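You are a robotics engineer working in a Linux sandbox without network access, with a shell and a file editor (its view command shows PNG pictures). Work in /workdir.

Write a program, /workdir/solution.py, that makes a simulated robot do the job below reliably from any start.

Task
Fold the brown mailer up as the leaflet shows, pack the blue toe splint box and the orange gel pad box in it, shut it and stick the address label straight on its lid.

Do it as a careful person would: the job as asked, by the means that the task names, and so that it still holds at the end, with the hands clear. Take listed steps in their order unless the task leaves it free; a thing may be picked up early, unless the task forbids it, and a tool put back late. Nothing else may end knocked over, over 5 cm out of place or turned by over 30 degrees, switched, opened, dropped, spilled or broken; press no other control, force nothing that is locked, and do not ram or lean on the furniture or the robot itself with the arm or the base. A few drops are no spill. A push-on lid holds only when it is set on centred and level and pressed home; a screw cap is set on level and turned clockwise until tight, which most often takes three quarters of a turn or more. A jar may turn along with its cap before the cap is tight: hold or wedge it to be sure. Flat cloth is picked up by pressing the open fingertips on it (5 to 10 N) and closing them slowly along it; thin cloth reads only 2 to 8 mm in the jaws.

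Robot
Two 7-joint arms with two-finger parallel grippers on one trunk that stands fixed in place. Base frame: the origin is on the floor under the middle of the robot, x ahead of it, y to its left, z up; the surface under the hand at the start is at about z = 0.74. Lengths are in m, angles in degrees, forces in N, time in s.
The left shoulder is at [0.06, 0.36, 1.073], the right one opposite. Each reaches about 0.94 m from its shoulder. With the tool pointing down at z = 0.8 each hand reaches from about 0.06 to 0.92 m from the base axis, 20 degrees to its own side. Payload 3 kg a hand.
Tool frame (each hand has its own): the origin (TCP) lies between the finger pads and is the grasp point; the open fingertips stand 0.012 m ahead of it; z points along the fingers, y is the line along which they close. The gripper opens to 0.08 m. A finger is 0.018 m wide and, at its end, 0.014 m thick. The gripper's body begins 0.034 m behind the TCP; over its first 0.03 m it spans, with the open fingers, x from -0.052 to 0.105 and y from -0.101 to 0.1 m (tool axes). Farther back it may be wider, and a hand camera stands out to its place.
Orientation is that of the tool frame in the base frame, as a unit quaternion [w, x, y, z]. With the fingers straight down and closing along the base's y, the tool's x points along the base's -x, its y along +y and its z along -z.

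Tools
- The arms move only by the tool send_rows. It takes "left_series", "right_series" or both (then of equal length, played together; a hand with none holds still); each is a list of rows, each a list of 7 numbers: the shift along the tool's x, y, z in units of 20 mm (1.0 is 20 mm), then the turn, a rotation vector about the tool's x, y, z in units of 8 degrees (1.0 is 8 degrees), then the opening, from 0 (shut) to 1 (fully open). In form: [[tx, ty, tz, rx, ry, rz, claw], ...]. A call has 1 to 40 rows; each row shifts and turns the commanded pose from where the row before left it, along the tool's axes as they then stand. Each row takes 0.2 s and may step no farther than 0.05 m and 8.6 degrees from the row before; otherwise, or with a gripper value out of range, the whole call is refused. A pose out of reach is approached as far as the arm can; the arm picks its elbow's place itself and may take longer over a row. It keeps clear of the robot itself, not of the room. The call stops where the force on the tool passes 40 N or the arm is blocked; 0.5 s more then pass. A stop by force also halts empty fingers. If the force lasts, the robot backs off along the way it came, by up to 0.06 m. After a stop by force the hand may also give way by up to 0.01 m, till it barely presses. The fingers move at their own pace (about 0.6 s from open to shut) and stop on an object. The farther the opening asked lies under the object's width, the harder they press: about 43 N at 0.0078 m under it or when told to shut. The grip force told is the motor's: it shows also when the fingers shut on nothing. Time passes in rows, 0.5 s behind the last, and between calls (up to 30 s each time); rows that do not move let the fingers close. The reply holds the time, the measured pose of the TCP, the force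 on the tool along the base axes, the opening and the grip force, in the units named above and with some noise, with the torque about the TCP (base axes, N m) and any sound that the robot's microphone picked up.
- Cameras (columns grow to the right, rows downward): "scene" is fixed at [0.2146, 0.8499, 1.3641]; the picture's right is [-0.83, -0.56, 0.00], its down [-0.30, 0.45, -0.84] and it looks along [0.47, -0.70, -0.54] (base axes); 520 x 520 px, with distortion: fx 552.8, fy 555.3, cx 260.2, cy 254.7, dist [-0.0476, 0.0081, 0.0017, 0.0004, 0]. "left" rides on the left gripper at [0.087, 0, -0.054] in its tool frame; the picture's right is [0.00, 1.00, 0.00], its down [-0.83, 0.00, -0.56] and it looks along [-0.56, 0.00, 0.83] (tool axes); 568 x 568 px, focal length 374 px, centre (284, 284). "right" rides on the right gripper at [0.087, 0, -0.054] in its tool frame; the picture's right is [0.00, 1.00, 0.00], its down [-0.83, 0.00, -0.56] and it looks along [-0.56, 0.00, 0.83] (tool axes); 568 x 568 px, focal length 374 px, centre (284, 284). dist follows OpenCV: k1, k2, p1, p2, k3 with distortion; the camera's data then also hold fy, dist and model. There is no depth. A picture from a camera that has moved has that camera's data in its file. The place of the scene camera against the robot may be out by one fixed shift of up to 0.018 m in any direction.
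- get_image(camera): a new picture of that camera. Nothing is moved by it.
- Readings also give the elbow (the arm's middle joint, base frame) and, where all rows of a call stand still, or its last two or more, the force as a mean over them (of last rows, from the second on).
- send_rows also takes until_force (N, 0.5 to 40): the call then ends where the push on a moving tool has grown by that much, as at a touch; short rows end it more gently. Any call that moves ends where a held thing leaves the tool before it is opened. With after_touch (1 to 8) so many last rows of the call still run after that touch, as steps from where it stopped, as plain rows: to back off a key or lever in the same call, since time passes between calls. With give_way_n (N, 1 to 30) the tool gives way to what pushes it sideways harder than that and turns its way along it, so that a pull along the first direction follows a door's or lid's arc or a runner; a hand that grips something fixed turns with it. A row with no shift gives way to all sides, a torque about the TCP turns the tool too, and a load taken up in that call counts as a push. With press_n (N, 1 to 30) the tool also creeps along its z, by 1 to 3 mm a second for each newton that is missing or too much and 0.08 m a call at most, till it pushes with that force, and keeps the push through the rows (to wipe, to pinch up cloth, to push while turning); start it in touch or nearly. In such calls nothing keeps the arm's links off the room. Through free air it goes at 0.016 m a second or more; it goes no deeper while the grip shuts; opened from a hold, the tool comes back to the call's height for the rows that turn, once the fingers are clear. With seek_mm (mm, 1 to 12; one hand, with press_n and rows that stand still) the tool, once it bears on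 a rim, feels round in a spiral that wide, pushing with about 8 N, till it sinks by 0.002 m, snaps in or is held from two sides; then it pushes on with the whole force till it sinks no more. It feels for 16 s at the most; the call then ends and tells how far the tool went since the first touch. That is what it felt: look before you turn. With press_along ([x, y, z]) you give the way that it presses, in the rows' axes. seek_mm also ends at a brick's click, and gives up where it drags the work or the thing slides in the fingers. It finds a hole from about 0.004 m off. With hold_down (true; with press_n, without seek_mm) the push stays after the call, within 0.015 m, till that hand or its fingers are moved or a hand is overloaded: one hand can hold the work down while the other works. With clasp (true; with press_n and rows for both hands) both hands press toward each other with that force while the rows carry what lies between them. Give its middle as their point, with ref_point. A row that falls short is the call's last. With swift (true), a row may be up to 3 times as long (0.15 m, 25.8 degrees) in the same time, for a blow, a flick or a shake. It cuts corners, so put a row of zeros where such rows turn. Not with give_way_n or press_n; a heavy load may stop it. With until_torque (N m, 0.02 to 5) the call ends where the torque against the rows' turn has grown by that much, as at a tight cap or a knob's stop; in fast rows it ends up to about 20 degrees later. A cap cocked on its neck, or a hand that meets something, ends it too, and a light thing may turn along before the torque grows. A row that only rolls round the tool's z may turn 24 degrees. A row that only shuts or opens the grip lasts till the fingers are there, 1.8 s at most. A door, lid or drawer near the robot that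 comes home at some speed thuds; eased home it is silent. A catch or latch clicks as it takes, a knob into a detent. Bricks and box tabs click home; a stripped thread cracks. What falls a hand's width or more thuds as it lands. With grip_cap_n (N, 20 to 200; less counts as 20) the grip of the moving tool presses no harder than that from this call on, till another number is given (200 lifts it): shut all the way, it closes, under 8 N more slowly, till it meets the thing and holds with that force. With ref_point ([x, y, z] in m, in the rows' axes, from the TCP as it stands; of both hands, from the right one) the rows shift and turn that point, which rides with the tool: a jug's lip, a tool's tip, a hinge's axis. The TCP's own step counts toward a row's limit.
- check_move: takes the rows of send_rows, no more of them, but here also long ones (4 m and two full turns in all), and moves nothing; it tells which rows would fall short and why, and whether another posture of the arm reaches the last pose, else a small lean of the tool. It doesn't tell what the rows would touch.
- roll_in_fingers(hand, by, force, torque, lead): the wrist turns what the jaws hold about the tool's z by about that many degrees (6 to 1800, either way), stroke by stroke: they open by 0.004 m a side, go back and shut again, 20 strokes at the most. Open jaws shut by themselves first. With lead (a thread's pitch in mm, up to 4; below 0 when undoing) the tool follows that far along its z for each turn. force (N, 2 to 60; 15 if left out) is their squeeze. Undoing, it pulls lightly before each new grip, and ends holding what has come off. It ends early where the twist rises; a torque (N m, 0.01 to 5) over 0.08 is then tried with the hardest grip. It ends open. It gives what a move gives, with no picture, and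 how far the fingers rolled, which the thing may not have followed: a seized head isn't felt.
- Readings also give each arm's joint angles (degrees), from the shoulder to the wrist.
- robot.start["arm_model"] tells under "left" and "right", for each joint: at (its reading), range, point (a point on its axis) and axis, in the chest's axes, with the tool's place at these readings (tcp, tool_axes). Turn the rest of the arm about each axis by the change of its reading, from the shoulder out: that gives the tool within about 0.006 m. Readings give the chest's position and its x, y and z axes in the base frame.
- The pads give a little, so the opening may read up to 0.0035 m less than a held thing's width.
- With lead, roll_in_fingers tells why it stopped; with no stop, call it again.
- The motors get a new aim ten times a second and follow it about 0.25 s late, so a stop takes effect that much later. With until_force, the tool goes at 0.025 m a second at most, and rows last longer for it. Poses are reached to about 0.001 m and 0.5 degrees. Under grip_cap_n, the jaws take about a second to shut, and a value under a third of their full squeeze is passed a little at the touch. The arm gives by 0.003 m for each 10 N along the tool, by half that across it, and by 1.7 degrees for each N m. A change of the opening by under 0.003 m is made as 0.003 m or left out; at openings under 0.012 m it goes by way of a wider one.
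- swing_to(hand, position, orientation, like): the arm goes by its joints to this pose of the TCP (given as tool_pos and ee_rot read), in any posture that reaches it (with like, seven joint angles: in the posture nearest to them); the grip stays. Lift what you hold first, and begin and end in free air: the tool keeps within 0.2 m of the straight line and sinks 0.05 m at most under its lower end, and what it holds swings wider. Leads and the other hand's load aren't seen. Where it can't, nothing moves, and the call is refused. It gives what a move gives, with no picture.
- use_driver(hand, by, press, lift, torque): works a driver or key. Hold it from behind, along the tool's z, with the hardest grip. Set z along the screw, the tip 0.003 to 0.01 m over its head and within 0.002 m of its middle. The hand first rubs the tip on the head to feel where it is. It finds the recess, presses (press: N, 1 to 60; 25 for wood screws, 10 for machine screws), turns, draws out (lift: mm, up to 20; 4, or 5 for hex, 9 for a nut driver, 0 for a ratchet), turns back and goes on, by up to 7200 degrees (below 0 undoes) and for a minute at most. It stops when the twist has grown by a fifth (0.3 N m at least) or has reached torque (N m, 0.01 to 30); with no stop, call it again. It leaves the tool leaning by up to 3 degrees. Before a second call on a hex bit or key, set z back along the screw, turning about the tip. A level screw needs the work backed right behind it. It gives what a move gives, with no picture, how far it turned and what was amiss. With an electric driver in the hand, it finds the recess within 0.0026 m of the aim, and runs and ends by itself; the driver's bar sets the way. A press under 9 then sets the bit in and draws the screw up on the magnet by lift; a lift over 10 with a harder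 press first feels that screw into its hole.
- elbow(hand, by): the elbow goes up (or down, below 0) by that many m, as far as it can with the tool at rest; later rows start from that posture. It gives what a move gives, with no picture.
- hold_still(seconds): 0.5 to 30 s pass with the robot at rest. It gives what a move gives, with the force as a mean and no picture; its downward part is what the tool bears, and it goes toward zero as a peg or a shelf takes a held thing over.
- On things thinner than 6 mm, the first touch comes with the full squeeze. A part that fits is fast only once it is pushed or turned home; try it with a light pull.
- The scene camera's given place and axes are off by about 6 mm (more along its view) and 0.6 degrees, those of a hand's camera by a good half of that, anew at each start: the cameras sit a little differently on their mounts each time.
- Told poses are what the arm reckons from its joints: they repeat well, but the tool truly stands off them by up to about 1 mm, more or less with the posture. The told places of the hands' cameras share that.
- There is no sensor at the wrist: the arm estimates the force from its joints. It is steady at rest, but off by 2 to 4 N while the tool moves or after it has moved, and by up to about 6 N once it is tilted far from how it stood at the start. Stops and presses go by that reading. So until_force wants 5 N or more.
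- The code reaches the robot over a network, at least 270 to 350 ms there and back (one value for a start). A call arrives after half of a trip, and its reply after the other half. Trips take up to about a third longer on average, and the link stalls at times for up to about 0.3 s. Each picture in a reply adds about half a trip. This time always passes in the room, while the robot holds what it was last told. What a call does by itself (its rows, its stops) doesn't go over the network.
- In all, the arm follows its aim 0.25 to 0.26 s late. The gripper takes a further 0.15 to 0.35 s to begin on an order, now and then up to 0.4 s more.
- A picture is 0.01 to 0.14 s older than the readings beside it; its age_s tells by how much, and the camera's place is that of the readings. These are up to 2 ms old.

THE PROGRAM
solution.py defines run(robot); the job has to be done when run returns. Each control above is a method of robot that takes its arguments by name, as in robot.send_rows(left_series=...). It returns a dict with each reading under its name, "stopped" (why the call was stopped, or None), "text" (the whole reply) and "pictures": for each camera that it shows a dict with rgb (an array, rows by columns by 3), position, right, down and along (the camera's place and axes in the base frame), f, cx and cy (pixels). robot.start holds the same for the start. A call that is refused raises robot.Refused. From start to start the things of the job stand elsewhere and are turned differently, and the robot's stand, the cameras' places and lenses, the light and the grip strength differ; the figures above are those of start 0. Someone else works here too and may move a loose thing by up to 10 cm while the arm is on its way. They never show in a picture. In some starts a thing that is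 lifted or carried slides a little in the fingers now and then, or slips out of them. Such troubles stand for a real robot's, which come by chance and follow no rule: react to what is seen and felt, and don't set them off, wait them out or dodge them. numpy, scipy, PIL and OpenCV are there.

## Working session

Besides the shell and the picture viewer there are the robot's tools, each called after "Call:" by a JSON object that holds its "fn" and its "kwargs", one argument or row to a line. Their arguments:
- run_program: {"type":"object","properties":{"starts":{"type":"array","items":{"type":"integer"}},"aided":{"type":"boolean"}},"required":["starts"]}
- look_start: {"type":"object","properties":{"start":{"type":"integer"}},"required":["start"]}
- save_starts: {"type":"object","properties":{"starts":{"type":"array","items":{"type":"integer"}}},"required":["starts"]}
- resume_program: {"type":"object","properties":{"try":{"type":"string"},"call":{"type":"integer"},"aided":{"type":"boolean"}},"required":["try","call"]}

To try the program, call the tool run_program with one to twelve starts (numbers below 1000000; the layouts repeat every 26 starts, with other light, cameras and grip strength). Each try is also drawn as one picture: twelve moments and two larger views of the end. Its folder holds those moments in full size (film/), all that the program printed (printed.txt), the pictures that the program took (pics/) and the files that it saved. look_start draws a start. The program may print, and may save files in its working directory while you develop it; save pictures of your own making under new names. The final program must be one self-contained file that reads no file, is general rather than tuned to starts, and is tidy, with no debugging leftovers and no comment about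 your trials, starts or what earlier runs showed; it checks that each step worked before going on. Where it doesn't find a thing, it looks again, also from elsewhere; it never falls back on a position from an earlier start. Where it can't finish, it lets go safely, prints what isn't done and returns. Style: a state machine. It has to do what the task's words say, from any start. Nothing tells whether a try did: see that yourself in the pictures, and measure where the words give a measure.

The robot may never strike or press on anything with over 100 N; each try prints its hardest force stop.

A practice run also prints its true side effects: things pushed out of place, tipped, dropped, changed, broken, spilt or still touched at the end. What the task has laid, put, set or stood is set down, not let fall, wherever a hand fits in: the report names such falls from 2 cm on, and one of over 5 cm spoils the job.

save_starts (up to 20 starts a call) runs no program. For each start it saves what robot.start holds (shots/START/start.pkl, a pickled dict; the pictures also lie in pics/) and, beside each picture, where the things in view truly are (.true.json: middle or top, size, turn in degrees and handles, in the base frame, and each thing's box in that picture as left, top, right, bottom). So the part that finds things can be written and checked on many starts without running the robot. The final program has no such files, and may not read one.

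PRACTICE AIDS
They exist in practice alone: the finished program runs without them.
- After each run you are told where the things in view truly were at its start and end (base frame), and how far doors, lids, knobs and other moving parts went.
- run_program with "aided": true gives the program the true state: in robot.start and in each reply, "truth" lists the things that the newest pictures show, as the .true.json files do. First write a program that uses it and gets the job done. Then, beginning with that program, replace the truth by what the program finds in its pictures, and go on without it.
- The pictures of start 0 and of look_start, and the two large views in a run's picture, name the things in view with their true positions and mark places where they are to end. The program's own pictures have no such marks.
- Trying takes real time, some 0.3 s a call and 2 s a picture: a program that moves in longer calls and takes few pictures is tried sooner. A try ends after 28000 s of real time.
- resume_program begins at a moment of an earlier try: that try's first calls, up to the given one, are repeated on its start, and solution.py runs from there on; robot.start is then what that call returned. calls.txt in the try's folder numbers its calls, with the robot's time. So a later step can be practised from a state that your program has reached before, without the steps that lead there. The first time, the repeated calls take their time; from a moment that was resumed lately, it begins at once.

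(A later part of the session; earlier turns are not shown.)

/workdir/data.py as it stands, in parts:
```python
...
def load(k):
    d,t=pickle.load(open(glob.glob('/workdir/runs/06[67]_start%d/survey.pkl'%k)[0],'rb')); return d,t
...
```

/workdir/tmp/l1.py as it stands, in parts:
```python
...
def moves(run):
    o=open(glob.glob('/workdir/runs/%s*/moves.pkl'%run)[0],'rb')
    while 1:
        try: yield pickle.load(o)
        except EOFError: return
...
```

```bash
cd /workdir; for s in 26 27 28 30 31 32 33 34 35 36 37 38; do echo "--- $s"; grep -E "variant|TEXT|PRINT|END|dropped" runs/085_start$s/log.txt | cut -c1-170 | grep -v "click\|tick" | head -14; grep -E "back [0-9]" runs/085_start$s/log.txt | grep -o "back [0-9]*/[0-9?]*" | head -3 | tr '\n' ' '; echo; done 2>&1 | cut -c1-200
```

```text
--- 26
variant 0 (165, [30], (9.2, 8.7, 9, 8.3, 8.5), None)
  591 TEXT stopped in row 4 (right hand): the held thing left the tool; the commanded pose is now the measured one
  774 TEXT stopped in row 1 (left hand): the held thing left the tool; the commanded pose is now the measured one
781 PRINT Could not pack the toe splint box: the blue box slipped out of the fingers.
  806 TEXT stopped in row 2 (left hand): the held thing left the tool; the commanded pose is now the measured one
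807 PRINT Could not pack the toe splint box: the blue box slipped out of the fingers.
  877 TEXT stopped in row 4 (left hand): the force on the tool changed by as much as was asked; the commanded pose now lies on the row's line, as far along as the tool go
1075 PRINT The mailer is packed, shut and labelled.
END t1075.0 real 2520 front=89 back=91 lid=91 tuck=88 Rfear=90 Rbear=90 Rwing=89 Router=90 Rtop=82 Rinner=97 Lfear=90 Lbear=90 Lwing=89 Louter=90 Ltop=88 Linner=91
back 86/87 
--- 27
variant 1 (170, [8], (9.2, 8.7, 9, 8.3, 8.5), ('blue', -120))
dropped {'name': 'blue toe splint box', 'centre': [0.493, 0.223, 0.784], 'size': [0.105, 0.048, 0.018], 'yaw': -90.0, 'tilt': 46, 'foot_top_z': [0.74, 0.828]}
752 PRINT Could not pack the toe splint box: made-up slip.
816 PRINT Could not pack the toe splint box: the blue box has moved.
850 PRINT Could not pack the toe splint box: the blue box has moved.
855 PRINT Not done: pack the toe splint box; pack the gel pad box; shut the lid; lay the label on the lid; press the label down.
END t855.3 real 1894 front=90 back=89 lid=-66 tuck=49 Rfear=90 Rbear=90 Rwing=86 Router=90 Rtop=86 Rinner=93 Lfear=90 Lbear=90 Lwing=86 Louter=90 Ltop=90 Linner=90
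back 88/88 
--- 28
variant 2 (170, [30], (9.2, 8.7, 9, 8.3, 8.5), ('blue', -60))
  638 TEXT stopped in row 1 (right hand): the held thing left the tool; the commanded pose is now the measured one
dropped {'name': 'blue toe splint box', 'centre': [0.495, 0.156, 0.787], 'size': [0.105, 0.048, 0.018], 'yaw': -90.0, 'tilt': 45, 'foot_top_z': [0.743, 0.83]}
830 PRINT Could not pack the toe splint box: made-up slip.
1124 PRINT The mailer is packed, shut and labelled.
END t1124.4 real 2696 front=89 back=91 lid=91 tuck=88 Rfear=90 Rbear=90 Rwing=89 Router=90 Rtop=79 Rinner=101 Lfear=90 Lbear=90 Lwing=89 Louter=90 Ltop=88 Linner=91
back 82/83 
--- 30
variant 4 (165, [30, 30], (9.2, 8.7, 9, 8.3, 8.5), None)
  679 TEXT stopped in row 1 (right hand): the held thing left the tool; the commanded pose is now the measured one
1097 PRINT The mailer is packed, shut and labelled.
END t1097.0 real 2702 front=89 back=91 lid=91 tuck=88 Rfear=90 Rbear=90 Rwing=89 Router=90 Rtop=78 Rinner=101 Lfear=90 Lbear=90 Lwing=89 Louter=90 Ltop=88 Linner=91
back 88/88 
--- 31
variant 5 (170, [30], (8.7, 8.3, 9, 8, 8.5), ('orange', -115))
828 PRINT Could not pack the gel pad box: the orange box has moved.
dropped {'name': 'orange gel pad box', 'centre': [0.483, 0.22, 0.78], 'size': [0.085, 0.05, 0.017], 'yaw': 90.0, 'tilt': 57, 'foot_top_z': [0.74, 0.82]}
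868 PRINT Could not pack the gel pad box: made-up slip.
1153 PRINT The mailer is packed, shut and labelled.
END t1153.2 real 2706 front=89 back=91 lid=91 tuck=88 Rfear=90 Rbear=90 Rwing=89 Router=90 Rtop=87 Rinner=92 Lfear=90 Lbear=90 Lwing=89 Louter=90 Ltop=88 Linner=91
back 87/87 
--- 32
variant 6 (174, [30], (9.2, 8.7, 9, 8.3, 8.5), ('orange', -65))
27 PRINT Could not move the two boxes out of the way: the orange box has moved.
dropped {'name': 'orange gel pad box', 'centre': [0.494, 0.161, 0.794], 'size': [0.085, 0.05, 0.017], 'yaw': 89.0, 'tilt': 39, 'foot_top_z': [0.761, 0.827]}
838 PRINT Could not pack the gel pad box: made-up slip.
  985 TEXT stopped (left hand): the force on the tool passed its limit at 40 N (the readings are from after the stop); the commanded pose is now the measured one
1094 PRINT The mailer is packed, shut and labelled.
END t1093.5 real 2611 front=89 back=91 lid=91 tuck=88 Rfear=90 Rbear=90 Rwing=89 Router=90 Rtop=86 Rinner=93 Lfear=90 Lbear=90 Lwing=88 Louter=90 Ltop=88 Linner=92
back 86/86 
--- 33
variant 7 (170, [30], (9.2, 8.7, 9, 8.3, 8.5), None)
  286 TEXT stopped in row 9 (right hand): the force on the tool passed its limit at 40 N (the readings are from after the stop); the commanded pose is now the measured on
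286 PRINT Could not raise the back wall: a hand was stopped: stopped in row 9 (right hand): the force on the tool passed its limit at 40 N (t.
  345 TEXT stopped in row 4 (left hand): the force on the tool passed its limit at 40 N (the readings are from after the stop); the commanded pose is now the measured one
345 PRINT Could not raise the back wall: a hand was stopped: stopped in row 4 (left hand): the force on the tool passed its limit at 40 N (th.
375 PRINT Could not raise the back wall: the mailer is not in sight.
381 PRINT Not done: raise the back wall; raise the front wall; fold the left ears in; fold the right ears in; roll the right wall in; roll the left wall in; pack the toe 
END t380.9 real 779 front=1 back=31 lid=1 tuck=36 Rfear=0 Rbear=0 Rwing=87 Router=0 Rtop=0 Rinner=-0 Lfear=-0 Lbear=-0 Lwing=87 Louter=-1 Ltop=-0 Linner=-0

--- 34
variant 8 (165, [30], (8.7, 8.3, 9, 8, 8.5), ('blue', -15))
dropped {'name': 'blue toe splint box', 'centre': [0.542, 0.117, 0.752], 'size': [0.105, 0.048, 0.018], 'yaw': 90.0, 'tilt': 0, 'foot_top_z': [0.743, 0.761]}
822 PRINT Could not pack the toe splint box: made-up slip.
1120 PRINT The mailer is packed, shut and labelled.
END t1119.8 real 2684 front=89 back=91 lid=91 tuck=88 Rfear=90 Rbear=90 Rwing=89 Router=90 Rtop=79 Rinner=100 Lfear=90 Lbear=90 Lwing=89 Louter=90 Ltop=89 Linner=91
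back 87/86 
--- 35
variant 9 (170, [30, 30], (9.2, 8.7, 9, 8.3, 8.5), ('blue', -100))
24 PRINT Could not move the two boxes out of the way: the blue box has moved.
  53 TEXT stopped in row 4 (left hand): the force on the tool changed by as much as was asked; the commanded pose now lies on the row's line, as far along as the tool got
dropped {'name': 'blue toe splint box', 'centre': [0.497, 0.212, 0.793], 'size': [0.105, 0.048, 0.018], 'yaw': 73.0, 'tilt': 79, 'foot_top_z': [0.74, 0.847]}
868 PRINT Could not pack the toe splint box: made-up slip.
  933 TEXT stopped in row 4 (left hand): the force on the tool passed its limit at 101 N (the readings are from after the stop); the commanded pose is now the measured on
933 PRINT Could not pack the toe splint box: a hand was stopped: stopped in row 4 (left hand): the force on the tool passed its limit at 101 N (t.
990 PRINT Could not pack the toe splint box: the blue box is not in sight.
990 PRINT Not done: pack the toe splint box; pack the gel pad box; shut the lid; lay the label on the lid; press the label down.
END t989.7 real 2537 front=90 back=89 lid=-67 tuck=49 Rfear=90 Rbear=90 Rwing=87 Router=90 Rtop=80 Rinner=99 Lfear=90 Lbear=90 Lwing=87 Louter=90 Ltop=88 Linner=92
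back 85/85 
--- 36
variant 10 (165, [30], (9.2, 8.7, 9, 8.3, 8.5), ('blue', -78))
  637 TEXT stopped in row 4 (right hand): the held thing left the tool; the commanded pose is now the measured one
dropped {'name': 'blue toe splint box', 'centre': [0.541, 0.212, 0.794], 'size': [0.105, 0.048, 0.018], 'yaw': -90.0, 'tilt': 63, 'foot_top_z': [0.743, 0.845]}
792 PRINT Could not pack the toe splint box: made-up slip.
1099 PRINT The mailer is packed, shut and labelled.
END t1099.3 real 2568 front=89 back=91 lid=91 tuck=88 Rfear=90 Rbear=90 Rwing=89 Router=90 Rtop=80 Rinner=99 Lfear=90 Lbear=90 Lwing=89 Louter=90 Ltop=88 Linner=91
back 87/87 
--- 37
variant 11 (170, [30], (9.2, 8.7, 9, 8.3, 8.5), ('orange', -100))
  578 TEXT stopped in row 1 (right hand): the held thing left the tool; the commanded pose is now the measured one
777 PRINT Could not pack the gel pad box: the orange box has moved.
dropped {'name': 'orange gel pad box', 'centre': [0.477, 0.259, 0.748], 'size': [0.085, 0.05, 0.017], 'yaw': -79.0, 'tilt': 180, 'foot_top_z': [0.74, 0.757]}
815 PRINT Could not pack the gel pad box: made-up slip.
1102 PRINT The mailer is packed, shut and labelled.
END t1101.8 real 2580 front=89 back=91 lid=91 tuck=88 Rfear=90 Rbear=90 Rwing=89 Router=90 Rtop=76 Rinner=103 Lfear=90 Lbear=90 Lwing=89 Louter=90 Ltop=88 Linner=92
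back 85/84 
--- 38
variant 12 (170, [30], (9.2, 8.7, 9, 8.3, 8.5), ('orange', -80))
dropped {'name': 'orange gel pad box', 'centre': [0.491, 0.174, 0.798], 'size': [0.085, 0.05, 0.017], 'yaw': 90.0, 'tilt': 68, 'foot_top_z': [0.755, 0.841]}
818 PRINT Could not pack the gel pad box: made-up slip.
1083 PRINT The mailer is packed, shut and labelled.
END t1083.3 real 2530 front=89 back=91 lid=91 tuck=88 Rfear=90 Rbear=90 Rwing=89 Router=90 Rtop=85 Rinner=94 Lfear=90 Lbear=90 Lwing=89 Louter=90 Ltop=89 Linner=90
back 86/85 
```

```bash
cd /workdir; awk '/== TUCK/{f=1} f' runs/085_start33/trace.txt | cut -c1-210 | head -120; ls runs/085_start33/pics | tail -20
```

```text
## == TUCK t195.1 real 392 
 199.1  L10 (123 1 9) F(0 1 0) g79.9 J10,30,4,132,-5,18,-71 R10 (-219 84 270) F(1 1 1) g79.9
 201.1  L6 (123 1 3) F(3 7 18) g79.5
 202.1  L1 (123 1 3) F(3 8 21) g79.5
##   202 track r26 q0.99 0.1s (561 111 90.9) e(-0.2 0.5 -0.1)
 211.5  L40 (34 -26 3) F(6 -1 19) g79.9 J2,38,18,120,-26,26,-124 M(469 109 20 t0)
 214.5  L11 (-2 2 3) F(5 -5 18) g79.9 M(438 117 0 t0)
 215.7  L2 (121 -2 24) F(0 -0 -0) g79.9 J0,35,24,123,-30,28,-138 M(435 117 0 t0)
##   216 track r27 q0.94 0.1s (434 118 -0.5) e(-0.8 0.8 -0.5)
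 218.1  L5 (119 -9 121) F(0 -0 0) g79.9 J-7,22,34,126,-20,37,-144 R5 (48 -228 270) F(-1 0 0) g79.9
 220.2  L0 (43 270 270) F(1 -1 -1) g79.9 J-4,-18,-0,146,-0,52,-94
 221.8  R0 (47 -170 271) F(-0 0 2) g79.9
 224.4  R0 (20 144 120) F(0 1 0) g79.9 J46,40,12,99,15,23,-48
 226.4  R6 (20 144 12) F(0 0 2) g50.5 J45,53,14,94,14,14,-51
 228.3  R6 (20 145 6) F(-2 -4 16) g50.5 M(435 118 0 t0)
 229.3  R1 (20 145 6) F(-3 -3 20) g50.5
 230.3  R1 (20 145 6) F(-3 -3 22) g50.5
##   230 track l28 q0.96 0.1s (434 118 -0.6) e(-1.1 0.3 -0.6)
 233.6  L0 (-71 299 120) F(0 -2 1) g79.9 J-58,-12,40,163,47,46,-148
 235.7  L4 (-71 300 10) F(-1 -1 1) g0.0 J-56,19,37,160,42,18,-152 R4 (20 145 6) F(-4 -4 22) g50.5
 237.9  L7 (-71 300 -22) F(1 -0 0) g0.0 R7 (20 145 6) F(-4 -3 22) g50.5 M(436 118 0 t0)
 239.1  L2 (-71 283 -17) F(0 2 1) g0.0 R2 (20 145 6) F(-4 -4 22) g50.5
 244.3  L22 (-32 195 15) F(-0 2 5) g0.0 R22 (25 144 6) F(4 -3 19) g50.2 tuck=162 M(436 117 -2 t0)
 255.1 wait L0 (-32 195 15) F(-0 2 4) g0.0 R0 (25 144 6) F(4 -3 18) g50.2
 258.5  L13 (-38 259 35) F(0 1 0) g0.0 R13 (25 144 6) F(4 -4 19) g50.2 tuck=97
 259.7  R2 (19 143 26) F(-2 1 0) g50.5 M(434 116 -2 t0)
 261.9  L5 (-38 258 120) F(-0 -1 1) g79.9 J-55,-10,46,160,50,43,-142 R5 (20 144 120) F(2 2 -2) g79.9 J45,40,13,99,15,23,-49
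 264.3  L0 (43 271 270) F(-0 0 1) g79.9 J-4,-18,0,146,0,52,-94
 266.6  R0 (47 -170 270) F(-1 1 -1) g79.9 J34,-2,2,128,0,53,-54
##   267 track l29,r30 q0.97 0.2s (433 117 -2.2) e(-1.3 0.9 -0.2) tuck 98/97
## == BACK_WALL t266.6 real 543 
 270.1  R0 (25 -26 120) F(-0 -1 -0) g79.9 J15,25,32,129,21,12,-64
 272.1  R6 (26 -26 12) F(-1 0 3) g79.9 J18,42,29,125,17,-0,-67
 274.1  R6 (26 -25 7) F(-2 -2 18) g79.9 M(434 117 -2 t0)
 275.1  R1 (26 -25 7) F(-3 -3 22) g79.9
##   275 track l31 q0.99 0.1s (432 117 -2.3) e(-1.6 0.2 -0.3)
 279.1  L0 (-0 227 120) F(-0 -2 0) g79.9 J-1,-4,4,160,0,25,0
 280.3  L2 (-0 227 70) F(-1 -1 1) g41.9 R2 (26 -25 7) F(-3 -4 24) g79.9
 282.1  L5 (0 227 20) F(-1 1 2) g41.9 J3,17,-0,157,3,6,-2 R5 (26 -25 7) F(-3 -3 22) g79.9
 283.9  L3 (-0 227 21) F(1 2 4) g2.6 R3 (26 -25 7) F(-3 -3 22) g79.9 tuck=90
 286.5  L40 (-1 207 97) F(-1 1 -1) g2.6 J13,1,-8,159,-15,22,18 R40 (27 -25 8) F(-2 -3 6) g79.9 front=4 back=16 lid=7 tuck=69 M(434 114 -2 t4)
##   286 TEXT stopped in row 9 (right hand): the force on the tool passed its limit at 40 N (the readings are from after the stop); the commanded pose is now the measured one
## 286 PRINT Could not raise the back wall: a hand was stopped: stopped in row 9 (right hand): the force on the tool passed its limit at 40 N (t.
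 288.8  R1 (27 -25 8) F(-1 -2 4) g79.9
 290.6  R5 (26 -50 60) F(0 1 -1) g79.9 front=2 back=8 lid=2 tuck=76 M(434 108 -2 t8)
 292.0  L1 (-1 207 96) F(-1 1 -1) g29.7 front=1 back=4 lid=-0 tuck=78 M(434 108 -2 t0)
 294.0  L6 (-0 202 156) F(-0 -0 1) g29.7
 296.2  R7 (27 -51 201) F(-1 2 -1) g79.9 J1,12,44,132,24,22,-65
 297.6  L3 (0 201 200) F(-0 -2 0) g29.7 J14,-17,-6,157,-11,41,14
## == BACK_WALL1 t297.6 real 610 
 299.5  L2 (-0 201 200) F(-0 -2 0) g79.9 R2 (26 -50 201) F(-1 2 -1) g79.9
 303.1  L0 (37 272 270) F(-1 0 -1) g79.9 J-4,-18,-0,146,0,52,-94
 305.3  R0 (53 -168 270) F(-0 1 -0) g79.9 J24,-2,12,128,0,53,-54
##   305 track l32,r33 q0.77 0.2s (433 108 -1.8) e(-1.0 -0.0 0.2)
 307.5  L0 (38 271 270) F(-1 -1 1) g79.9
 308.8  R0 (52 -168 270) F(-1 2 1) g79.9
 311.2  R0 (25 -26 120) F(-1 1 2) g79.9 J14,24,33,130,22,12,-66
 313.2  R6 (25 -26 12) F(-1 1 2) g79.9 J17,41,30,126,19,0,-69
 315.2  R6 (26 -26 7) F(-4 -3 18) g79.9
 316.2  R1 (26 -26 7) F(-5 -4 23) g79.9
##   316 track l34 q0.87 0.2s (433 105 -1.7) e(-1.2 -3.0 0.3)
 319.6  L0 (-1 243 120) F(-0 -0 2) g79.9 J-5,-4,4,158,29,29,-28
 321.3  L2 (0 243 69) F(-0 -1 -1) g41.9 R2 (26 -26 7) F(-4 -4 22) g79.9
 323.1  L5 (0 231 20) F(-2 -0 -0) g41.9 J-6,17,10,153,47,14,-44 R5 (26 -26 7) F(-4 -4 23) g79.9
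 324.9  L3 (-0 230 21) F(-1 -3 -1) g2.6 R3 (26 -25 7) F(-3 -3 21) g79.9 tuck=74 M(434 109 -2 t0)
 333.7  L40 (-0 148 169) F(0 -3 -4) g2.6 J49,-15,-41,159,20,31,-10 R40 (27 -24 9) F(-1 -1 26) g79.9 front=5 back=52 lid=3 tuck=9 M(435 110 -2 t5)
 336.9  L12 (1 224 79) F(0 -9 -4) g2.6 J47,23,-58,147,73,68,-72 R12 (27 -22 7) F(-1 4 20) g79.9 front=2 back=23 lid=-1 tuck=22 M(435 112 -2 t1)
 337.9  L1 (0 223 79) F(-1 0 1) g2.6 R1 (27 -22 7) F(1 4 19) g79.9 back=25 M(435 112 -2 t0)
 338.9  L1 (0 222 78) F(-1 8 4) g2.6 R1 (27 -24 6) F(-0 0 20) g79.9 tuck=23 M(435 110 -2 t0)
 339.9  L1 (0 221 77) F(-2 12 5) g2.6 R1 (27 -25 7) F(-1 -2 20) g79.9 M(435 109 -2 t0)
 340.8  L1 (1 219 76) F(-2 18 7) g3.0 R1 (27 -27 7) F(-1 -7 20) g79.9 lid=-3 tuck=25 M(435 107 -2 t0)
 343.2  L8 (3 194 110) F(-6 25 17) g3.0 J75,0,-71,155,48,33,-41 R8 (28 -30 6) F(-1 -14 21) g79.9 back=37 tuck=34 M(436 104 -2 t0)
 344.8  L25 (5 185 120) F(0 -1 0) g2.6 J72,-6,-67,157,36,28,-29 R25 (29 -30 7) F(-1 -1 4) g79.9 back=39 lid=1 tuck=29 M(439 102 -2 t0)
##   345 TEXT stopped in row 4 (left hand): the force on the tool passed its limit at 40 N (the readings are from after the stop); the commanded pose is now the measured one
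## 345 PRINT Could not raise the back wall: a hand was stopped: stopped in row 4 (left hand): the force on the tool passed its limit at 40 N (th.
 347.2  R1 (29 -30 7) F(-0 1 3) g79.9
 349.0  R5 (28 -57 60) F(-0 2 -1) g79.9 M(439 102 -2 t1)
 350.8  L1 (5 185 121) F(-0 0 -0) g30.0 back=34 tuck=33 M(439 101 -2 t0)
 352.8  L6 (4 208 176) F(-0 -1 1) g29.7 J50,-19,-53,158,10,36,-12 back=31 tuck=36
 355.2  R8 (29 -56 201) F(-0 2 0) g79.9 J0,11,44,134,26,23,-68
 356.4  L2 (4 207 200) F(-1 -1 -0) g29.7
## == BACK_WALL2 t356.4 real 746 
 358.1  L2 (4 207 200) F(-1 -1 -0) g79.5 R2 (28 -56 200) F(-0 2 1) g79.9
 361.1  L0 (38 271 270) F(-1 -1 2) g79.5 J-2,-18,-1,146,-0,52,-92
 363.4  R0 (53 -169 271) F(-2 1 -1) g79.9 J20,-2,16,129,1,53,-56
##   363 track l35,r36 q0.56/0.56 0.5s (438 101 -2.0) e(-0.9 0.0 0.0) Lwing 68/87 tuck 77/36
 365.8  L0 (32 271 270) F(-1 -0 0) g79.5
 367.3  R0 (47 -168 270) F(-2 0 1) g79.9 J33,-3,2,130,0,53,-56
 369.6  R0 (25 -26 120) F(-2 1 2) g79.9 J13,24,33,130,23,12,-68
 371.6  R6 (25 -25 12) F(1 -0 3) g79.9 J15,42,30,126,19,0,-71
 373.6  R6 (25 -25 6) F(-3 -2 21) g79.9 M(438 101 -2 t0)
 374.6  R1 (25 -25 6) F(-4 -3 24) g79.9
##   375 track l37 q0.24/0.24 0.3s NONE
## 375 PRINT Could not raise the back wall: the mailer is not in sight.
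 376.4  R1 (25 -25 6) F(-4 -2 23) g79.9 M(439 101 -2 t0)
 378.5  R6 (25 -51 52) F(0 1 1) g79.9 M(439 99 -2 t0)
 380.9  R8 (26 -51 200) F(1 1 -2) g79.9 J2,11,42,134,28,23,-70
## 381 PRINT Not done: raise the back wall; raise the front wall; fold the left ears in; fold the right ears in; roll the right wall in; roll the left wall in; pack the toe splint box; pack the gel pad box; shu
## END t380.9 real 779 front=1 back=31 lid=1 tuck=36 Rfear=0 Rbear=0 Rwing=87 Router=0 Rtop=0 Rinner=-0 Lfear=-0 Lbear=-0 Lwing=87 Louter=-1 Ltop=-0 Linner=-0
174_right.json
174_right.png
185_left.json
185_left.png
186_right.json
186_right.png
193_left.json
193_left.png
208_scene.json
208_scene.png
209_left.json
209_left.png
210_right.json
210_right.png
221_left.json
221_left.png
222_right.json
222_right.png
229_left.json
229_left.png
```

```bash
cd /workdir; awk '$1>965 && $1<1000' runs/085_start32/trace.txt | cut -c1-210 | head -40; grep "^== " runs/085_start32/log.txt | tail -5
```

```text
 965.5 wait L0 (-22 38 141) F(1 -0 6) g38.9 R0 (90 -20 48) F(0 -1 4) g9.5
 967.0  R1 (90 -20 48) F(0 -1 4) g19.5 Rtop=86
 968.8  R5 (90 -91 117) F(2 -1 1) g23.6 J28,32,-1,109,75,42,-124 back=91
 971.7  R0 (-1 -280 270) F(0 1 0) g23.6 J22,-5,-2,132,0,53,-69 M(525 100 0 t0)
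 977.6  L22 (-23 -26 79) F(0 2 4) g41.5 J38,24,-2,123,-19,45,52 lid=70 tuck=114 Rwing=88 Lwing=88 M(526 101 0 t0)
 980.2  L8 (-23 -41 76) F(-3 2 18) g66.8 J21,22,12,133,4,22,28 lid=81 tuck=98 Linner=92 M(525 97 0 t0)
 981.8  L4 (-23 -41 75) F(-5 3 28) g66.8
 985.4 wait lid=91 tuck=88 M(525 98 0 t0)
 989.2  L7 (-23 -42 96) F(1 2 0) g67.0
 991.5  L5 (-23 -44 201) F(0 0 -0) g80.0 J20,6,13,132,7,39,28 R5 (-1 -280 270) F(1 -1 0) g79.8
 995.3  L0 (1 270 270) F(2 -0 0) g80.0 J-1,-10,-1,138,0,52,-91
 996.9  R0 (-0 -169 270) F(2 -2 3) g79.8
== PACK_ORANGE t811.8 real 1960 
== PACK_ORANGE1 t843.1 real 2027 
== SHUT t908.5 real 2184 
== LABEL t996.9 real 2426 
== DAB t1044.4 real 2532 
```

```bash
cd /workdir; cat > tmp/m1.py <<'E'
import pickle,sys
f=open(sys.argv[1]+'/moves.pkl','rb'); t0,t1=map(float,sys.argv[2:4])
while True:
    try: n,kw,r=pickle.load(f)
    except EOFError: break
    if t0<=r['time']<=t1: print(n,{k:(len(v) if isinstance(v,list) else v) for k,v in kw.items()}); print(r['text'][:1500])
E
python3 tmp/m1.py runs/085_start33 286 287; for d in runs/083_start* runs/085_start*; do echo -n "$d "; awk '/== BACK_WALL t/{f=1} /== FRONT/{f=0} f' $d/trace.txt | grep " L40 " | head -1 | sed 's/J[-0-9,]* //g' | cut -c1-150; done
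```

```text
send_rows {'right_series': 40, 'left_series': 40}
time: 286.5
left_tool_pos: [0.4399, 0.3228, 0.8492]
left_ee_rot: [0.001, 0.017, 0.999, 0.05]
left_force: [-1.4, 1.4, -0.6]
left_moment: [0.16, -0.16, -0.15]
left_opening: 0.0026
left_grasp_force: 32.0
left_joint angles: [12.9, 0.6, -7.5, 158.8, -15.4, 21.7, 17.8]
left_elbow: [0.1449, 0.351, 1.388]
right_tool_pos: [0.4583, 0.0857, 0.7593]
right_ee_rot: [0.157, -0.677, 0.703, 0.151]
right_force: [-1.8, -2.8, 6.0]
right_moment: [-0.04, -0.23, -0.26]
right_opening: 0.0799
right_grasp_force: 0.0
right_joint angles: [18.1, 42.6, 29.0, 124.5, 16.3, 0.0, -66.7]
right_elbow: [0.301, -0.2389, 1.2569]
left joints allow a turn about the tool's z of: [220.0, -100.0]
right joints allow a turn about the tool's z of: [230.0, -210.0]
chest position: [-0.0002, -0.0, 1.073]
chest axes: [[1.0, 0.0, 0.0001], [0.0, 1.0, 0.0001], [-0.0001, -0.0001, 1.0]]
stops so far: 1, the hardest at 40 N
stopped in row 9 (right hand): the force on the tool passed its limit at 40 N (the readings are from after the stop); the commanded pose is now the measured one
runs/083_start0  273.2  L40 (-1 149 168) F(-0 -1 -4) g3.0 R40 (27 -25 7) F(-2 -1 20) g79.9 back=57 lid=4 tuck=9 M(432 99 -3 t0)
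runs/083_start1  284.9  L40 (1 149 169) F(-1 2 1) g2.9 R40 (26 -24 7) F(-7 -2 24) g79.9 back=57 lid=5 tuck=9 M(435 108 -2 t0)
runs/083_start10  311.4  L40 (0 150 168) F(2 -1 -2) g2.9 R40 (26 -25 7) F(-1 -0 20) g79.9 back=58 lid=4 tuck=8 M(476 142 -3 t0)
runs/083_start11  262.3  L40 (0 149 169) F(-1 0 0) g2.8 R40 (27 -25 7) F(-4 -0 19) g80.0 back=57 lid=4 tuck=8
runs/083_start12  307.6  L40 (-1 149 167) F(1 2 1) g2.8 R40 (27 -26 7) F(-4 -5 20) g79.9 back=57 lid=5 tuck=9 M(432 101 -3 t0)
runs/083_start2  314.8  L40 (0 149 169) F(-2 -2 -1) g2.9 R40 (27 -25 7) F(-3 -5 23) g79.6 back=58 lid=4 tuck=8
runs/083_start4  353.3  L40 (0 150 168) F(2 -4 -5) g2.9 R40 (25 -24 7) F(-2 -1 19) g79.6 back=58 lid=4 tuck=9 M(480 101 -3 t0)
runs/083_start5  334.9  L40 (0 149 167) F(3 -2 -4) g2.7 R40 (26 -25 7) F(-1 1 24) g79.7 back=58 lid=4 tuck=8 M(431 100 -2 t0)
runs/083_start6  288.4  L40 (0 149 168) F(1 1 -0) g2.9 R40 (26 -24 7) F(-4 -5 21) g79.8 back=57 lid=4 tuck=9 M(433 101 -2 t0)
runs/083_start7  326.4  L40 (0 149 168) F(-0 -3 -2) g2.9 R40 (26 -24 7) F(-2 -3 20) g80.1 back=58 lid=4 tuck=8 M(432 119 -2 t0)
runs/083_start8  300.3  L40 (-0 149 167) F(-1 1 1) g2.9 R40 (26 -24 6) F(-2 -2 21) g79.6 back=57 lid=5 tuck=9 M(479 100 -3 t0)
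runs/083_start9  293.5  L40 (0 149 168) F(-1 1 3) g2.9 R40 (26 -24 7) F(-4 -1 19) g80.1 back=57 lid=5 tuck=8
runs/085_start26  265.6  L40 (-0 148 168) F(1 -1 -0) g2.9 R40 (26 -25 7) F(-1 -1 24) g79.7 front=1 back=58 lid=4 tuck=8 M(430 99 -3 t0)
runs/085_start27  284.5  L40 (1 149 168) F(1 -1 -2) g2.9 R40 (27 -25 7) F(-0 -3 20) g79.9 back=58 lid=4 tuck=9 M(432 101 -3 t0)
runs/085_start28  306.5  L40 (0 149 168) F(1 -1 -2) g2.9 R40 (26 -24 7) F(-4 -3 23) g80.1 back=58 lid=4 tuck=9 M(432 99 -3 t0)
runs/085_start30  327.9  L40 (-0 149 168) F(-1 1 1) g2.8 R40 (26 -25 6) F(-3 -2 22) g79.7 back=57 lid=4 tuck=9 M(476 101 -2 t0)
runs/085_start31  299.3  L40 (0 149 168) F(-1 -0 -2) g2.9 R40 (25 -25 6) F(-3 -3 20) g80.0 back=58 lid=4 tuck=8 M(434 99 -1 t0)
runs/085_start32  291.5  L40 (-0 148 168) F(-0 1 0) g2.9 R40 (26 -25 7) F(0 -1 20) g79.6 back=58 lid=4 tuck=8 M(431 101 -3 t0)
runs/085_start33  286.5  L40 (-1 207 97) F(-1 1 -1) g2.6 R40 (27 -25 8) F(-2 -3 6) g79.9 front=4 back=16 lid=7 tuck=69 M(434 114 -2 t4)
runs/085_start34  307.0  L40 (-0 149 167) F(-2 2 0) g2.9 R40 (26 -25 6) F(-4 -1 19) g79.6 back=57 lid=4 tuck=9 M(483 101 -2 t0)
runs/085_start35  297.7  L40 (1 148 168) F(0 1 0) g2.9 R40 (26 -24 7) F(-1 -0 22) g80.0 back=58 lid=4 tuck=9 M(434 107 -4 t0)
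runs/085_start36  314.3  L40 (0 148 168) F(0 -2 -4) g2.7 R40 (26 -25 7) F(-1 -1 21) g79.9 back=58 lid=4 tuck=9 M(481 140 -2 t0)
runs/085_start37  254.3  L40 (-0 148 167) F(1 -1 -2) g3.0 R40 (26 -25 7) F(-1 -3 20) g79.4 back=58 lid=4 tuck=9 M(433 101 -2 t0)
runs/085_start38  308.0  L40 (0 149 168) F(2 -2 -1) g2.8 R40 (26 -24 7) F(-1 -3 18) g79.8 front=1 back=57 lid=4 tuck=9 M(432 99 -3 t0)
```

```bash
cd /workdir; python3 -c "
import cv2,numpy as np
d='runs/085_start33/pics/'
im=[cv2.resize(cv2.imread(d+n),(520,520)) for n in ('208_scene.png','209_left.png','210_right.png')]
cv2.imwrite('tmp/a.png',np.hstack(im))"
```

```text
(no output)
```

View /workdir/tmp/a.png

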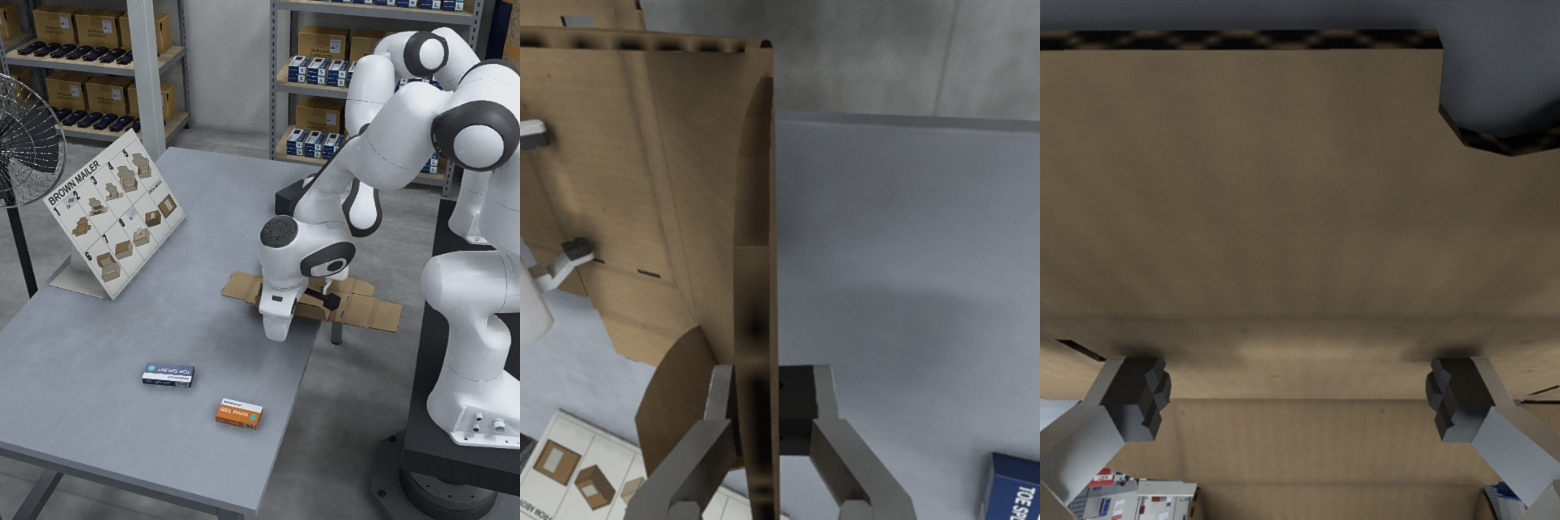

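```bash
cd /workdir; for d in runs/083_start7 runs/085_start3[124]; do echo "$d "; awk '/== BACK_WALL t/{f=1} /== FRONT/{f=0} f' $d/trace.txt | grep -A11 " L3 " | head -12 | sed 's/J[-0-9,]* //g' | cut -c1-150; done;  for d in runs/083_start* runs/085_start*; do echo -n "$d "; awk '/== BACK_WALL t/{f=1} /== FRONT/{f=0} f' $d/trace.txt | grep -A5 " L12 " | head -6 | sed 's/J[-0-9,]* //g' | awk '{printf "%s %s %s%s | ", $6,$7,$8, (match($0,/lid=-?[0-9]+/)?substr($0,RSTART+3,RLENGTH-3):"")}'; echo; done
```

```text
runs/083_start7 
 317.5  L3 (0 228 21) F(0 2 -1) g2.9 R3 (26 -25 7) F(-3 -5 20) g80.1 tuck=91
 326.4  L40 (0 149 168) F(-0 -3 -2) g2.9 R40 (26 -24 7) F(-2 -3 20) g80.1 back=58 lid=4 tuck=8 M(432 119 -2 t0)
 329.7  L12 (1 230 80) F(-1 2 2) g2.9 R12 (26 -24 7) F(-2 -4 20) g80.1 back=23 lid=-2 tuck=25 M(433 119 -2 t0)
 330.9  L1 (1 229 79) F(-2 15 6) g2.9 R1 (27 -26 7) F(-1 -7 20) g80.1 tuck=27 M(433 117 -2 t0)
 332.1  L1 (2 227 78) F(-2 20 8) g2.9 R1 (27 -27 7) F(-1 -10 21) g80.1 lid=-3 tuck=28 M(433 116 -2 t0)
 333.2  L1 (2 225 77) F(-2 23 9) g3.1 R1 (27 -28 7) F(-1 -14 21) g80.1 back=28 lid=-11 tuck=32 M(434 115 -2 t0)
 334.3  L1 (1 214 74) F(-0 9 3) g2.9 R1 (27 -28 7) F(-1 -13 21) g80.1 back=52 lid=-47 tuck=42 M(434 114 -2 t0)
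 336.8  L8 (1 186 107) F(2 6 3) g2.9 R8 (27 -28 7) F(-1 -13 20) g80.1 back=72 lid=-57 tuck=52 M(434 115 -2 t0)
 342.5  L24 (2 85 122) F(-2 15 15) g3.1 R24 (27 -28 7) F(-1 -11 21) g80.1 back=155 lid=-111 tuck=23 Rbear=-53 Lbear=-53
 351.4 wait L0 (2 82 119) F(2 9 8) g2.9 R0 (27 -27 7) F(-0 -11 21) g80.1 back=160 lid=-114 tuck=20 Rbear=-74 Lbear=-74
 355.8  L18 (1 160 131) F(2 -2 -1) g2.9 R18 (27 -26 7) F(-0 -6 20) g80.1 back=88 lid=-61 tuck=50 Rbear=-41 M(434 117 -2 t0)
 357.4  L1 (0 160 131) F(1 -1 -1) g35.9 R1 (27 -26 7) F(0 -6 20) g80.1
runs/085_start31 
 290.4  L3 (0 228 21) F(-1 2 0) g2.9 R3 (25 -26 6) F(-4 -3 21) g80.0 tuck=90
 299.3  L40 (0 149 168) F(-1 -0 -2) g2.9 R40 (25 -25 6) F(-3 -3 20) g80.0 back=58 lid=4 tuck=8 M(434 99 -1 t0)
 302.5  L12 (0 229 80) F(3 2 -1) g2.9 R12 (25 -25 6) F(-2 -2 20) g80.0 back=23 lid=-2 tuck=25
 303.7  L1 (1 228 79) F(1 15 4) g2.9 R1 (26 -27 7) F(-2 -6 21) g80.0 lid=-3 tuck=27 M(435 97 -1 t0)
 304.8  L1 (1 226 78) F(-1 21 5) g2.9 R1 (26 -28 7) F(-1 -9 22) g80.0 M(435 96 -1 t0)
 305.8  L1 (1 224 77) F(-2 22 7) g2.9 R1 (26 -30 6) F(-0 -12 22) g80.0 back=30 lid=-15 tuck=33 M(435 95 -1 t0)
 306.9  L1 (1 214 73) F(1 9 0) g2.9 R1 (26 -30 6) F(-1 -12 22) g80.0 back=51 lid=-47 tuck=42
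 309.3  L8 (1 185 106) F(1 7 2) g2.9 R8 (26 -29 6) F(-0 -11 22) g80.0 back=72 lid=-57 tuck=52
 315.2  L25 (1 82 116) F(-5 16 16) g2.9 R25 (27 -29 6) F(0 -9 22) g80.0 back=161 lid=-116 tuck=22 Rbear=-76 Lbear=-76
 346.0 wait L0 (1 81 115) F(-3 12 12) g2.9 R0 (27 -29 6) F(0 -11 22) g80.0 Rbear=-79 Lbear=-79
 350.7  L19 (1 159 131) F(0 -0 -1) g2.9 R19 (27 -28 6) F(1 -7 21) g80.0 back=87 lid=-59 tuck=50 Rbear=-45 M(435 97 -1 t0)
 352.2  L1 (0 160 131) F(-0 0 -0) g36.0 R1 (27 -27 6) F(1 -6 21) g80.0
runs/085_start32 
 282.5  L3 (-0 228 21) F(2 4 0) g2.9 R3 (26 -26 7) F(-1 -2 21) g79.6 tuck=90
 291.5  L40 (-0 148 168) F(-0 1 0) g2.9 R40 (26 -25 7) F(0 -1 20) g79.6 back=58 lid=4 tuck=8 M(431 101 -3 t0)
 294.7  L12 (-0 229 80) F(0 1 3) g2.9 R12 (26 -25 7) F(-0 -2 21) g79.6 back=23 lid=-2 tuck=24
 295.8  L1 (0 228 79) F(-0 14 7) g2.9 R1 (27 -27 7) F(3 -4 20) g79.6 tuck=27 M(431 99 -3 t0)
 296.9  L1 (1 226 78) F(-2 20 8) g2.9 R1 (27 -29 7) F(2 -9 21) g79.6 lid=-3 M(432 97 -3 t0)
 297.9  L1 (1 224 78) F(-2 24 10) g2.9 R1 (28 -30 7) F(0 -12 22) g79.6 back=26 lid=-8 tuck=30 M(432 96 -3 t0)
 299.0  L1 (1 214 74) F(2 9 5) g2.9 R1 (28 -30 7) F(1 -11 21) g79.6 back=50 lid=-45 tuck=42 M(432 95 -3 t0)
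 301.7  L8 (0 185 107) F(2 8 4) g2.9 R8 (28 -30 7) F(1 -10 20) g79.6 back=72 lid=-56 tuck=51 M(432 96 -2 t0)
 307.5  L25 (1 82 115) F(-4 18 20) g2.9 R25 (28 -30 7) F(2 -10 20) g79.6 back=162 lid=-118 tuck=23 Rbear=-79 Lbear=-79
 338.4 wait L0 (1 80 113) F(-1 13 16) g2.9 R0 (28 -30 7) F(2 -12 20) g79.8 M(432 95 -2 t0)
 343.1  L19 (-0 160 132) F(-1 -3 0) g2.9 R19 (27 -27 7) F(2 -4 18) g79.6 back=86 lid=-58 tuck=49 Rbear=-45 M(432 98 -2 t0)
 344.5  L1 (-0 159 131) F(-0 -2 0) g35.8 R1 (27 -27 7) F(2 -3 18) g79.6 lid=-61
runs/085_start34 
 298.1  L3 (-0 227 21) F(-1 3 -1) g2.9 R3 (25 -26 6) F(-5 -3 20) g79.6 tuck=90
 307.0  L40 (-0 149 167) F(-2 2 0) g2.9 R40 (26 -25 6) F(-4 -1 19) g79.6 back=57 lid=4 tuck=9 M(483 101 -2 t0)
 310.4  L12 (0 229 79) F(-0 3 1) g2.9 R12 (26 -25 6) F(-3 -1 18) g79.6 back=23 lid=-2 tuck=25
 311.5  L1 (1 228 78) F(-2 16 6) g2.9 R1 (26 -26 7) F(-3 -3 19) g79.8 tuck=27 M(483 100 -2 t0)
 312.6  L1 (0 227 77) F(-3 20 7) g2.9 R1 (27 -28 7) F(-3 -7 19) g79.8 lid=-3 tuck=28 M(484 98 -2 t0)
 313.6  L1 (1 225 77) F(-3 25 8) g2.9 R1 (27 -29 7) F(-2 -10 19) g79.8 M(484 96 -2 t0)
 314.7  L1 (1 222 76) F(-4 27 9) g2.9 R1 (28 -31 7) F(-2 -12 19) g79.8 back=31 lid=-16 tuck=34 M(485 95 -2 t0)
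 317.2  L8 (1 186 107) F(0 9 3) g2.9 R8 (28 -31 7) F(-2 -11 19) g79.8 back=68 lid=-52 tuck=51
 322.8  L24 (1 86 122) F(-4 18 18) g2.9 R24 (28 -30 6) F(-1 -10 19) g79.8 back=152 lid=-110 tuck=25 Rbear=-44 Lbear=-44 M(485 96 -2 t0)
 353.7 wait L0 (1 82 118) F(-1 9 8) g2.9 R0 (28 -29 7) F(-1 -7 18) g79.8 back=159 lid=-114 tuck=21 Rbear=-71 Lbear=-71 M(485 97 -2 t0)
 358.2  L18 (-1 160 130) F(-1 -1 1) g2.9 R18 (28 -27 7) F(-1 -5 19) g79.8 back=87 lid=-60 tuck=51 Rbear=-41 M(484 98 -2 t0)
 359.6  L1 (-1 160 131) F(-1 0 1) g35.9 R1 (28 -27 7) F(-1 -4 18) g79.8
runs/083_start0 F(2 0 -2)=-2 | F(-1 15 3) | F(-2 20 4)=-3 | F(-2 25 7)=-5 | F(1 11 1)=-43 | F(-0 10 2)=-54 | 
runs/083_start1 F(3 3 0)=-2 | F(1 17 6) | F(-0 21 7)=-4 | F(0 23 8)=-16 | F(1 8 3)=-49 | F(1 6 2)=-57 | 
runs/083_start10 F(2 0 2)=-1 | F(-1 11 7) | F(-0 17 7)=-3 | F(-1 21 8) | F(1 18 5)=-23 | F(1 8 5)=-53 | 
runs/083_start11 F(-0 1 1)=-2 | F(-1 12 5) | F(-4 18 8)=-4 | F(-5 22 8)=-11 | F(0 8 2)=-44 | F(0 7 3)=-56 | 
runs/083_start12 F(1 3 2)=-2 | F(0 15 7) | F(1 20 8) | F(1 23 9)=-11 | F(4 10 4)=-45 | F(1 7 3)=-56 | 
runs/083_start2 F(-0 2 1)=-2 | F(-2 16 6) | F(-2 22 7)=-4 | F(-1 24 8)=-16 | F(-0 10 4)=-47 | F(-0 7 3)=-57 | 
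runs/083_start4 F(-3 -2 -1)=-1 | F(-4 11 2) | F(-4 16 5) | F(-4 20 7)=-4 | F(-2 19 5)=-22 | F(1 8 3)=-50 | 
runs/083_start5 F(0 -2 -1)=-1 | F(1 12 4) | F(-2 17 6)=-3 | F(-1 23 8)=-5 | F(2 9 2)=-43 | F(-1 7 2)=-55 | 
runs/083_start6 F(1 2 3)=-2 | F(0 16 8) | F(-1 20 8)=-3 | F(-2 24 9)=-10 | F(3 8 4)=-44 | F(3 8 4)=-56 | 
runs/083_start7 F(-1 2 2)=-2 | F(-2 15 6) | F(-2 20 8)=-3 | F(-2 23 9)=-11 | F(-0 9 3)=-47 | F(2 6 3)=-57 | 
runs/083_start8 F(-1 2 2)=-1 | F(-2 14 7) | F(-2 19 9) | F(-2 23 10)=-3 | F(1 12 6)=-36 | F(2 9 4)=-54 | 
runs/083_start9 F(-1 3 5)=-2 | F(-0 15 10) | F(-0 20 12) | F(-1 23 12)=-14 | F(3 9 6)=-45 | F(2 8 6)=-57 | 
runs/085_start26 F(2 2 3)=-2 | F(1 14 8) | F(-1 18 9)=-3 | F(-2 24 10)=-5 | F(1 10 5)=-43 | F(2 7 3)=-54 | 
runs/085_start27 F(1 2 4)=-1 | F(1 14 8)=-2 | F(-2 20 9) | F(-1 25 10)=-10 | F(1 10 4)=-46 | F(3 8 3)=-56 | 
runs/085_start28 F(1 1 1)=-2 | F(-1 14 6) | F(-0 20 8)=-3 | F(-1 24 9)=-5 | F(3 9 3)=-43 | F(-0 7 3)=-54 | 
runs/085_start30 F(-0 1 0)=-2 | F(-1 13 5) | F(-1 18 7)=-3 | F(-1 22 9)=-7 | F(2 9 3)=-45 | F(1 8 4)=-57 | 
runs/085_start31 F(3 2 -1)=-2 | F(1 15 4)=-3 | F(-1 21 5) | F(-2 22 7)=-15 | F(1 9 0)=-47 | F(1 7 2)=-57 | 
runs/085_start32 F(0 1 3)=-2 | F(-0 14 7) | F(-2 20 8)=-3 | F(-2 24 10)=-8 | F(2 9 5)=-45 | F(2 8 4)=-56 | 
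runs/085_start33 F(0 -9 -4)=-1 | F(-1 0 1) | F(-1 8 4) | F(-2 12 5) | F(-2 18 7)=-3 | F(-6 25 17) | 
runs/085_start34 F(-0 3 1)=-2 | F(-2 16 6) | F(-3 20 7)=-3 | F(-3 25 8) | F(-4 27 9)=-16 | F(0 9 3)=-52 | 
runs/085_start35 F(2 2 2)=-2 | F(1 15 6) | F(0 21 8)=-3 | F(0 25 10) | F(2 12 4)=-40 | F(2 10 4)=-53 | 
runs/085_start36 F(-2 -1 0)=-1 | F(-6 11 5) | F(-5 16 8)=-2 | F(-6 22 10) | F(-5 24 8)=-16 | F(-1 9 2)=-52 | 
runs/085_start37 F(-1 -0 5)=-1 | F(-3 14 10) | F(-2 19 11)=-3 | F(-3 23 12) | F(0 11 6)=-35 | F(3 8 2)=-52 | 
runs/085_start38 F(1 -4 -1)=-1 | F(-1 9 5) | F(-2 13 7)=-3 | F(-1 20 8) | F(-1 17 6)=-22 | F(2 7 5)=-52 | 
```

```bash
cd /workdir; awk '/dropped/{f=1} f' runs/085_start27/trace.txt | sed 's/J[-0-9,]* //g' | cut -c1-170 | head -70; ls runs/085_start27/pics | tail -8; ls runs/085_start27
```

```text
## dropped {'name': 'blue toe splint box', 'centre': [0.493, 0.223, 0.784], 'size': [0.105, 0.048, 0.018], 'yaw': -90.0, 'tilt': 46, 'foot_top_z': [0.74, 0.828]}
## 752 PRINT Could not pack the toe splint box: made-up slip.
 754.0  L1 (-119 0 91) F(-1 -0 0) g58.4
 756.0  L6 (-120 -13 150) F(-0 0 -2) g58.4 J34,-3,-16,156,-16,16,-58
 757.5  L3 (-120 -13 200) F(-1 0 0) g58.4
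## == PACK_BLUE1 t757.5 real 1739 
 759.3  L2 (-120 -13 200) F(-1 0 0) g80.0 R2 (219 50 270) F(0 -0 -0) g79.6
 761.3  L0 (-220 49 270) F(-0 1 -0) g80.0 J6,-8,-1,135,-0,52,-85
##   761 track l51,r52 q0.94 0.4s (492 99 -90.0) e(0.7 1.0 -0.0) Lbear 81/90 Rtop 101/86 Ltop 103/90
 765.8  L10 (-418 90 121) F(-1 0 1) g80.0 J-6,18,-10,128,5,35,-103
##   766 good l53 q0.78 0.0s blue e(-6.5 -19.3 -6.7)
 770.1  L13 (-103 -5 190) F(-1 0 2) g80.0 J13,-4,8,145,1,39,-77
##   770 good l54 q0.47 0.1s blue e(4.3 -23.7 4.3)
 772.9  L0 (-219 50 270) F(-1 -0 0) g80.0 J5,-7,-0,135,-0,53,-85
 774.8  R0 (60 -61 188) F(0 0 2) g79.6 J45,10,2,127,-1,43,-42
 776.5  R4 (60 -60 77) F(0 1 2) g33.5 J44,23,2,128,-2,29,-42
##   776 track l55 q0.87 0.2s (492 99 -90.1) e(0.9 1.1 -0.1) Lbear 81/90 Rtop 101/86 Ltop 103/90
 779.4  R5 (60 -57 32) F(1 1 1) g33.5
 781.5  R3 (61 -57 32) F(2 0 1) g2.7 M(492 98 -90 t0)
 784.0  R8 (160 -57 32) F(1 -0 1) g2.7 M(491 -1 -90 t0)
 786.1  L0 (-220 50 270) F(-1 1 1) g80.0
 787.6  R1 (60 -57 32) F(2 -0 1) g33.8
 790.1  R8 (60 -57 174) F(0 2 2) g33.8 J34,2,4,141,-0,38,-51
 792.2  L2 (-220 50 270) F(-2 -0 0) g80.0 R2 (60 -57 188) F(-0 -1 1) g79.9
 794.0  R0 (221 50 270) F(1 -0 -0) g79.9 J23,-5,-6,132,-1,53,-73
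##   794 track l56,r57 q1.00 0.4s (492 -1 -90.2) e(0.9 0.5 -0.2) lid -67/-66 Rtop 101/86 Ltop 104/90
 797.9  L7 (-155 0 120) F(-1 0 1) g0.0 J19,7,5,148,-22,14,-45
 801.1  L11 (-155 0 68) F(-1 1 2) g0.0
 805.8  L19 (-62 0 68) F(-2 2 0) g0.0 J31,21,2,137,-31,14,-28
 807.1  L2 (-62 -10 116) F(-1 1 -1) g0.0
 809.6  L7 (31 -10 200) F(-2 0 1) g79.5 J29,13,14,120,-4,47,-44
##   810 good l58 q 0.0s blue NONE
 812.9  L9 (-200 5 174) F(-1 1 2) g79.5 J16,-0,5,143,0,37,-65
##   813 good l59 q0.49 0.1s blue e(-3.5 -10.2 -4.9)
 815.8  L4 (-215 -3 45) F(-1 0 1) g75.5 J14,18,4,145,-4,16,-73
##   816 good l60 q0.20 0.0s blue NONE
## 816 PRINT Could not pack the toe splint box: the blue box has moved.
 817.5  L1 (-215 -3 45) F(-1 0 1) g75.5
 819.6  L6 (-215 -3 104) F(-0 0 0) g75.5
 821.5  L5 (-214 -2 200) F(-1 1 -0) g75.5 J12,-6,6,145,1,40,-77
## == PACK_BLUE2 t821.5 real 1846 
 823.0  L2 (-215 -3 201) F(-1 1 -0) g79.5 R2 (219 50 270) F(0 1 1) g79.9
 824.5  L0 (-219 50 270) F(1 -0 -0) g79.5 J11,-4,5,131,0,53,-74
##   824 track l61,r62 q1.00 0.3s (492 -1 -90.2) e(0.9 0.4 -0.2) Rtop 102/86 Ltop 104/90
 828.1  L6 (-216 -3 147) F(-1 1 1) g79.5 J12,2,6,146,-0,32,-76
##   828 good l63 q0.46 0.1s blue e(4.2 -10.9 4.8)
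 831.2  L8 (-155 -0 120) F(-1 1 1) g0.0 J13,7,10,148,-24,15,-45
 834.4  L11 (-155 1 68) F(-1 1 2) g0.0
 839.1  L19 (-62 -0 67) F(-2 1 -0) g0.0 J30,21,2,137,-32,14,-27
 840.6  L2 (-62 -11 117) F(0 1 -1) g0.0
 843.0  L7 (30 -10 201) F(-3 -0 1) g80.0 J28,13,15,120,-5,47,-44
##   843 good l64 q 0.0s blue NONE
 846.6  L10 (-216 5 174) F(-1 -0 2) g80.0 J14,-1,4,144,0,37,-67
##   847 good l65 q0.51 0.1s blue e(-3.3 -10.9 -4.4)
 849.5  L4 (-215 -3 44) F(-1 0 2) g76.0 J16,18,2,145,-2,16,-74
##   850 good l66 q0.18 0.0s blue NONE
## 850 PRINT Could not pack the toe splint box: the blue box has moved.
 851.4  L1 (-215 -3 44) F(-1 0 2) g76.0
 853.4  L5 (-215 -3 103) F(-1 1 -1) g76.0
 855.3  L5 (-214 -3 202) F(-1 1 -0) g76.0 J15,-6,4,145,1,41,-76
## 855 PRINT Not done: pack the toe splint box; pack the gel pad box; shut the lid; lay the label on the lid; press the label down.
## END t855.3 real 1894 front=90 back=89 lid=-66 tuck=49 Rfear=90 Rbear=90 Rwing=86 Router=90 Rtop=86 Rinner=93 Lfear=90 Lbear=90 Lwing=86 Louter=90 Ltop=90 Linner=90
406_left.json
406_left.png
412_left.json
412_left.png
414_left.json
414_left.png
416_left.json
416_left.png
calls.txt
film
film.png
log.txt
looks.pkl
moves.pkl
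pics
printed.txt
snap
solution.py
trace.txt
views
```

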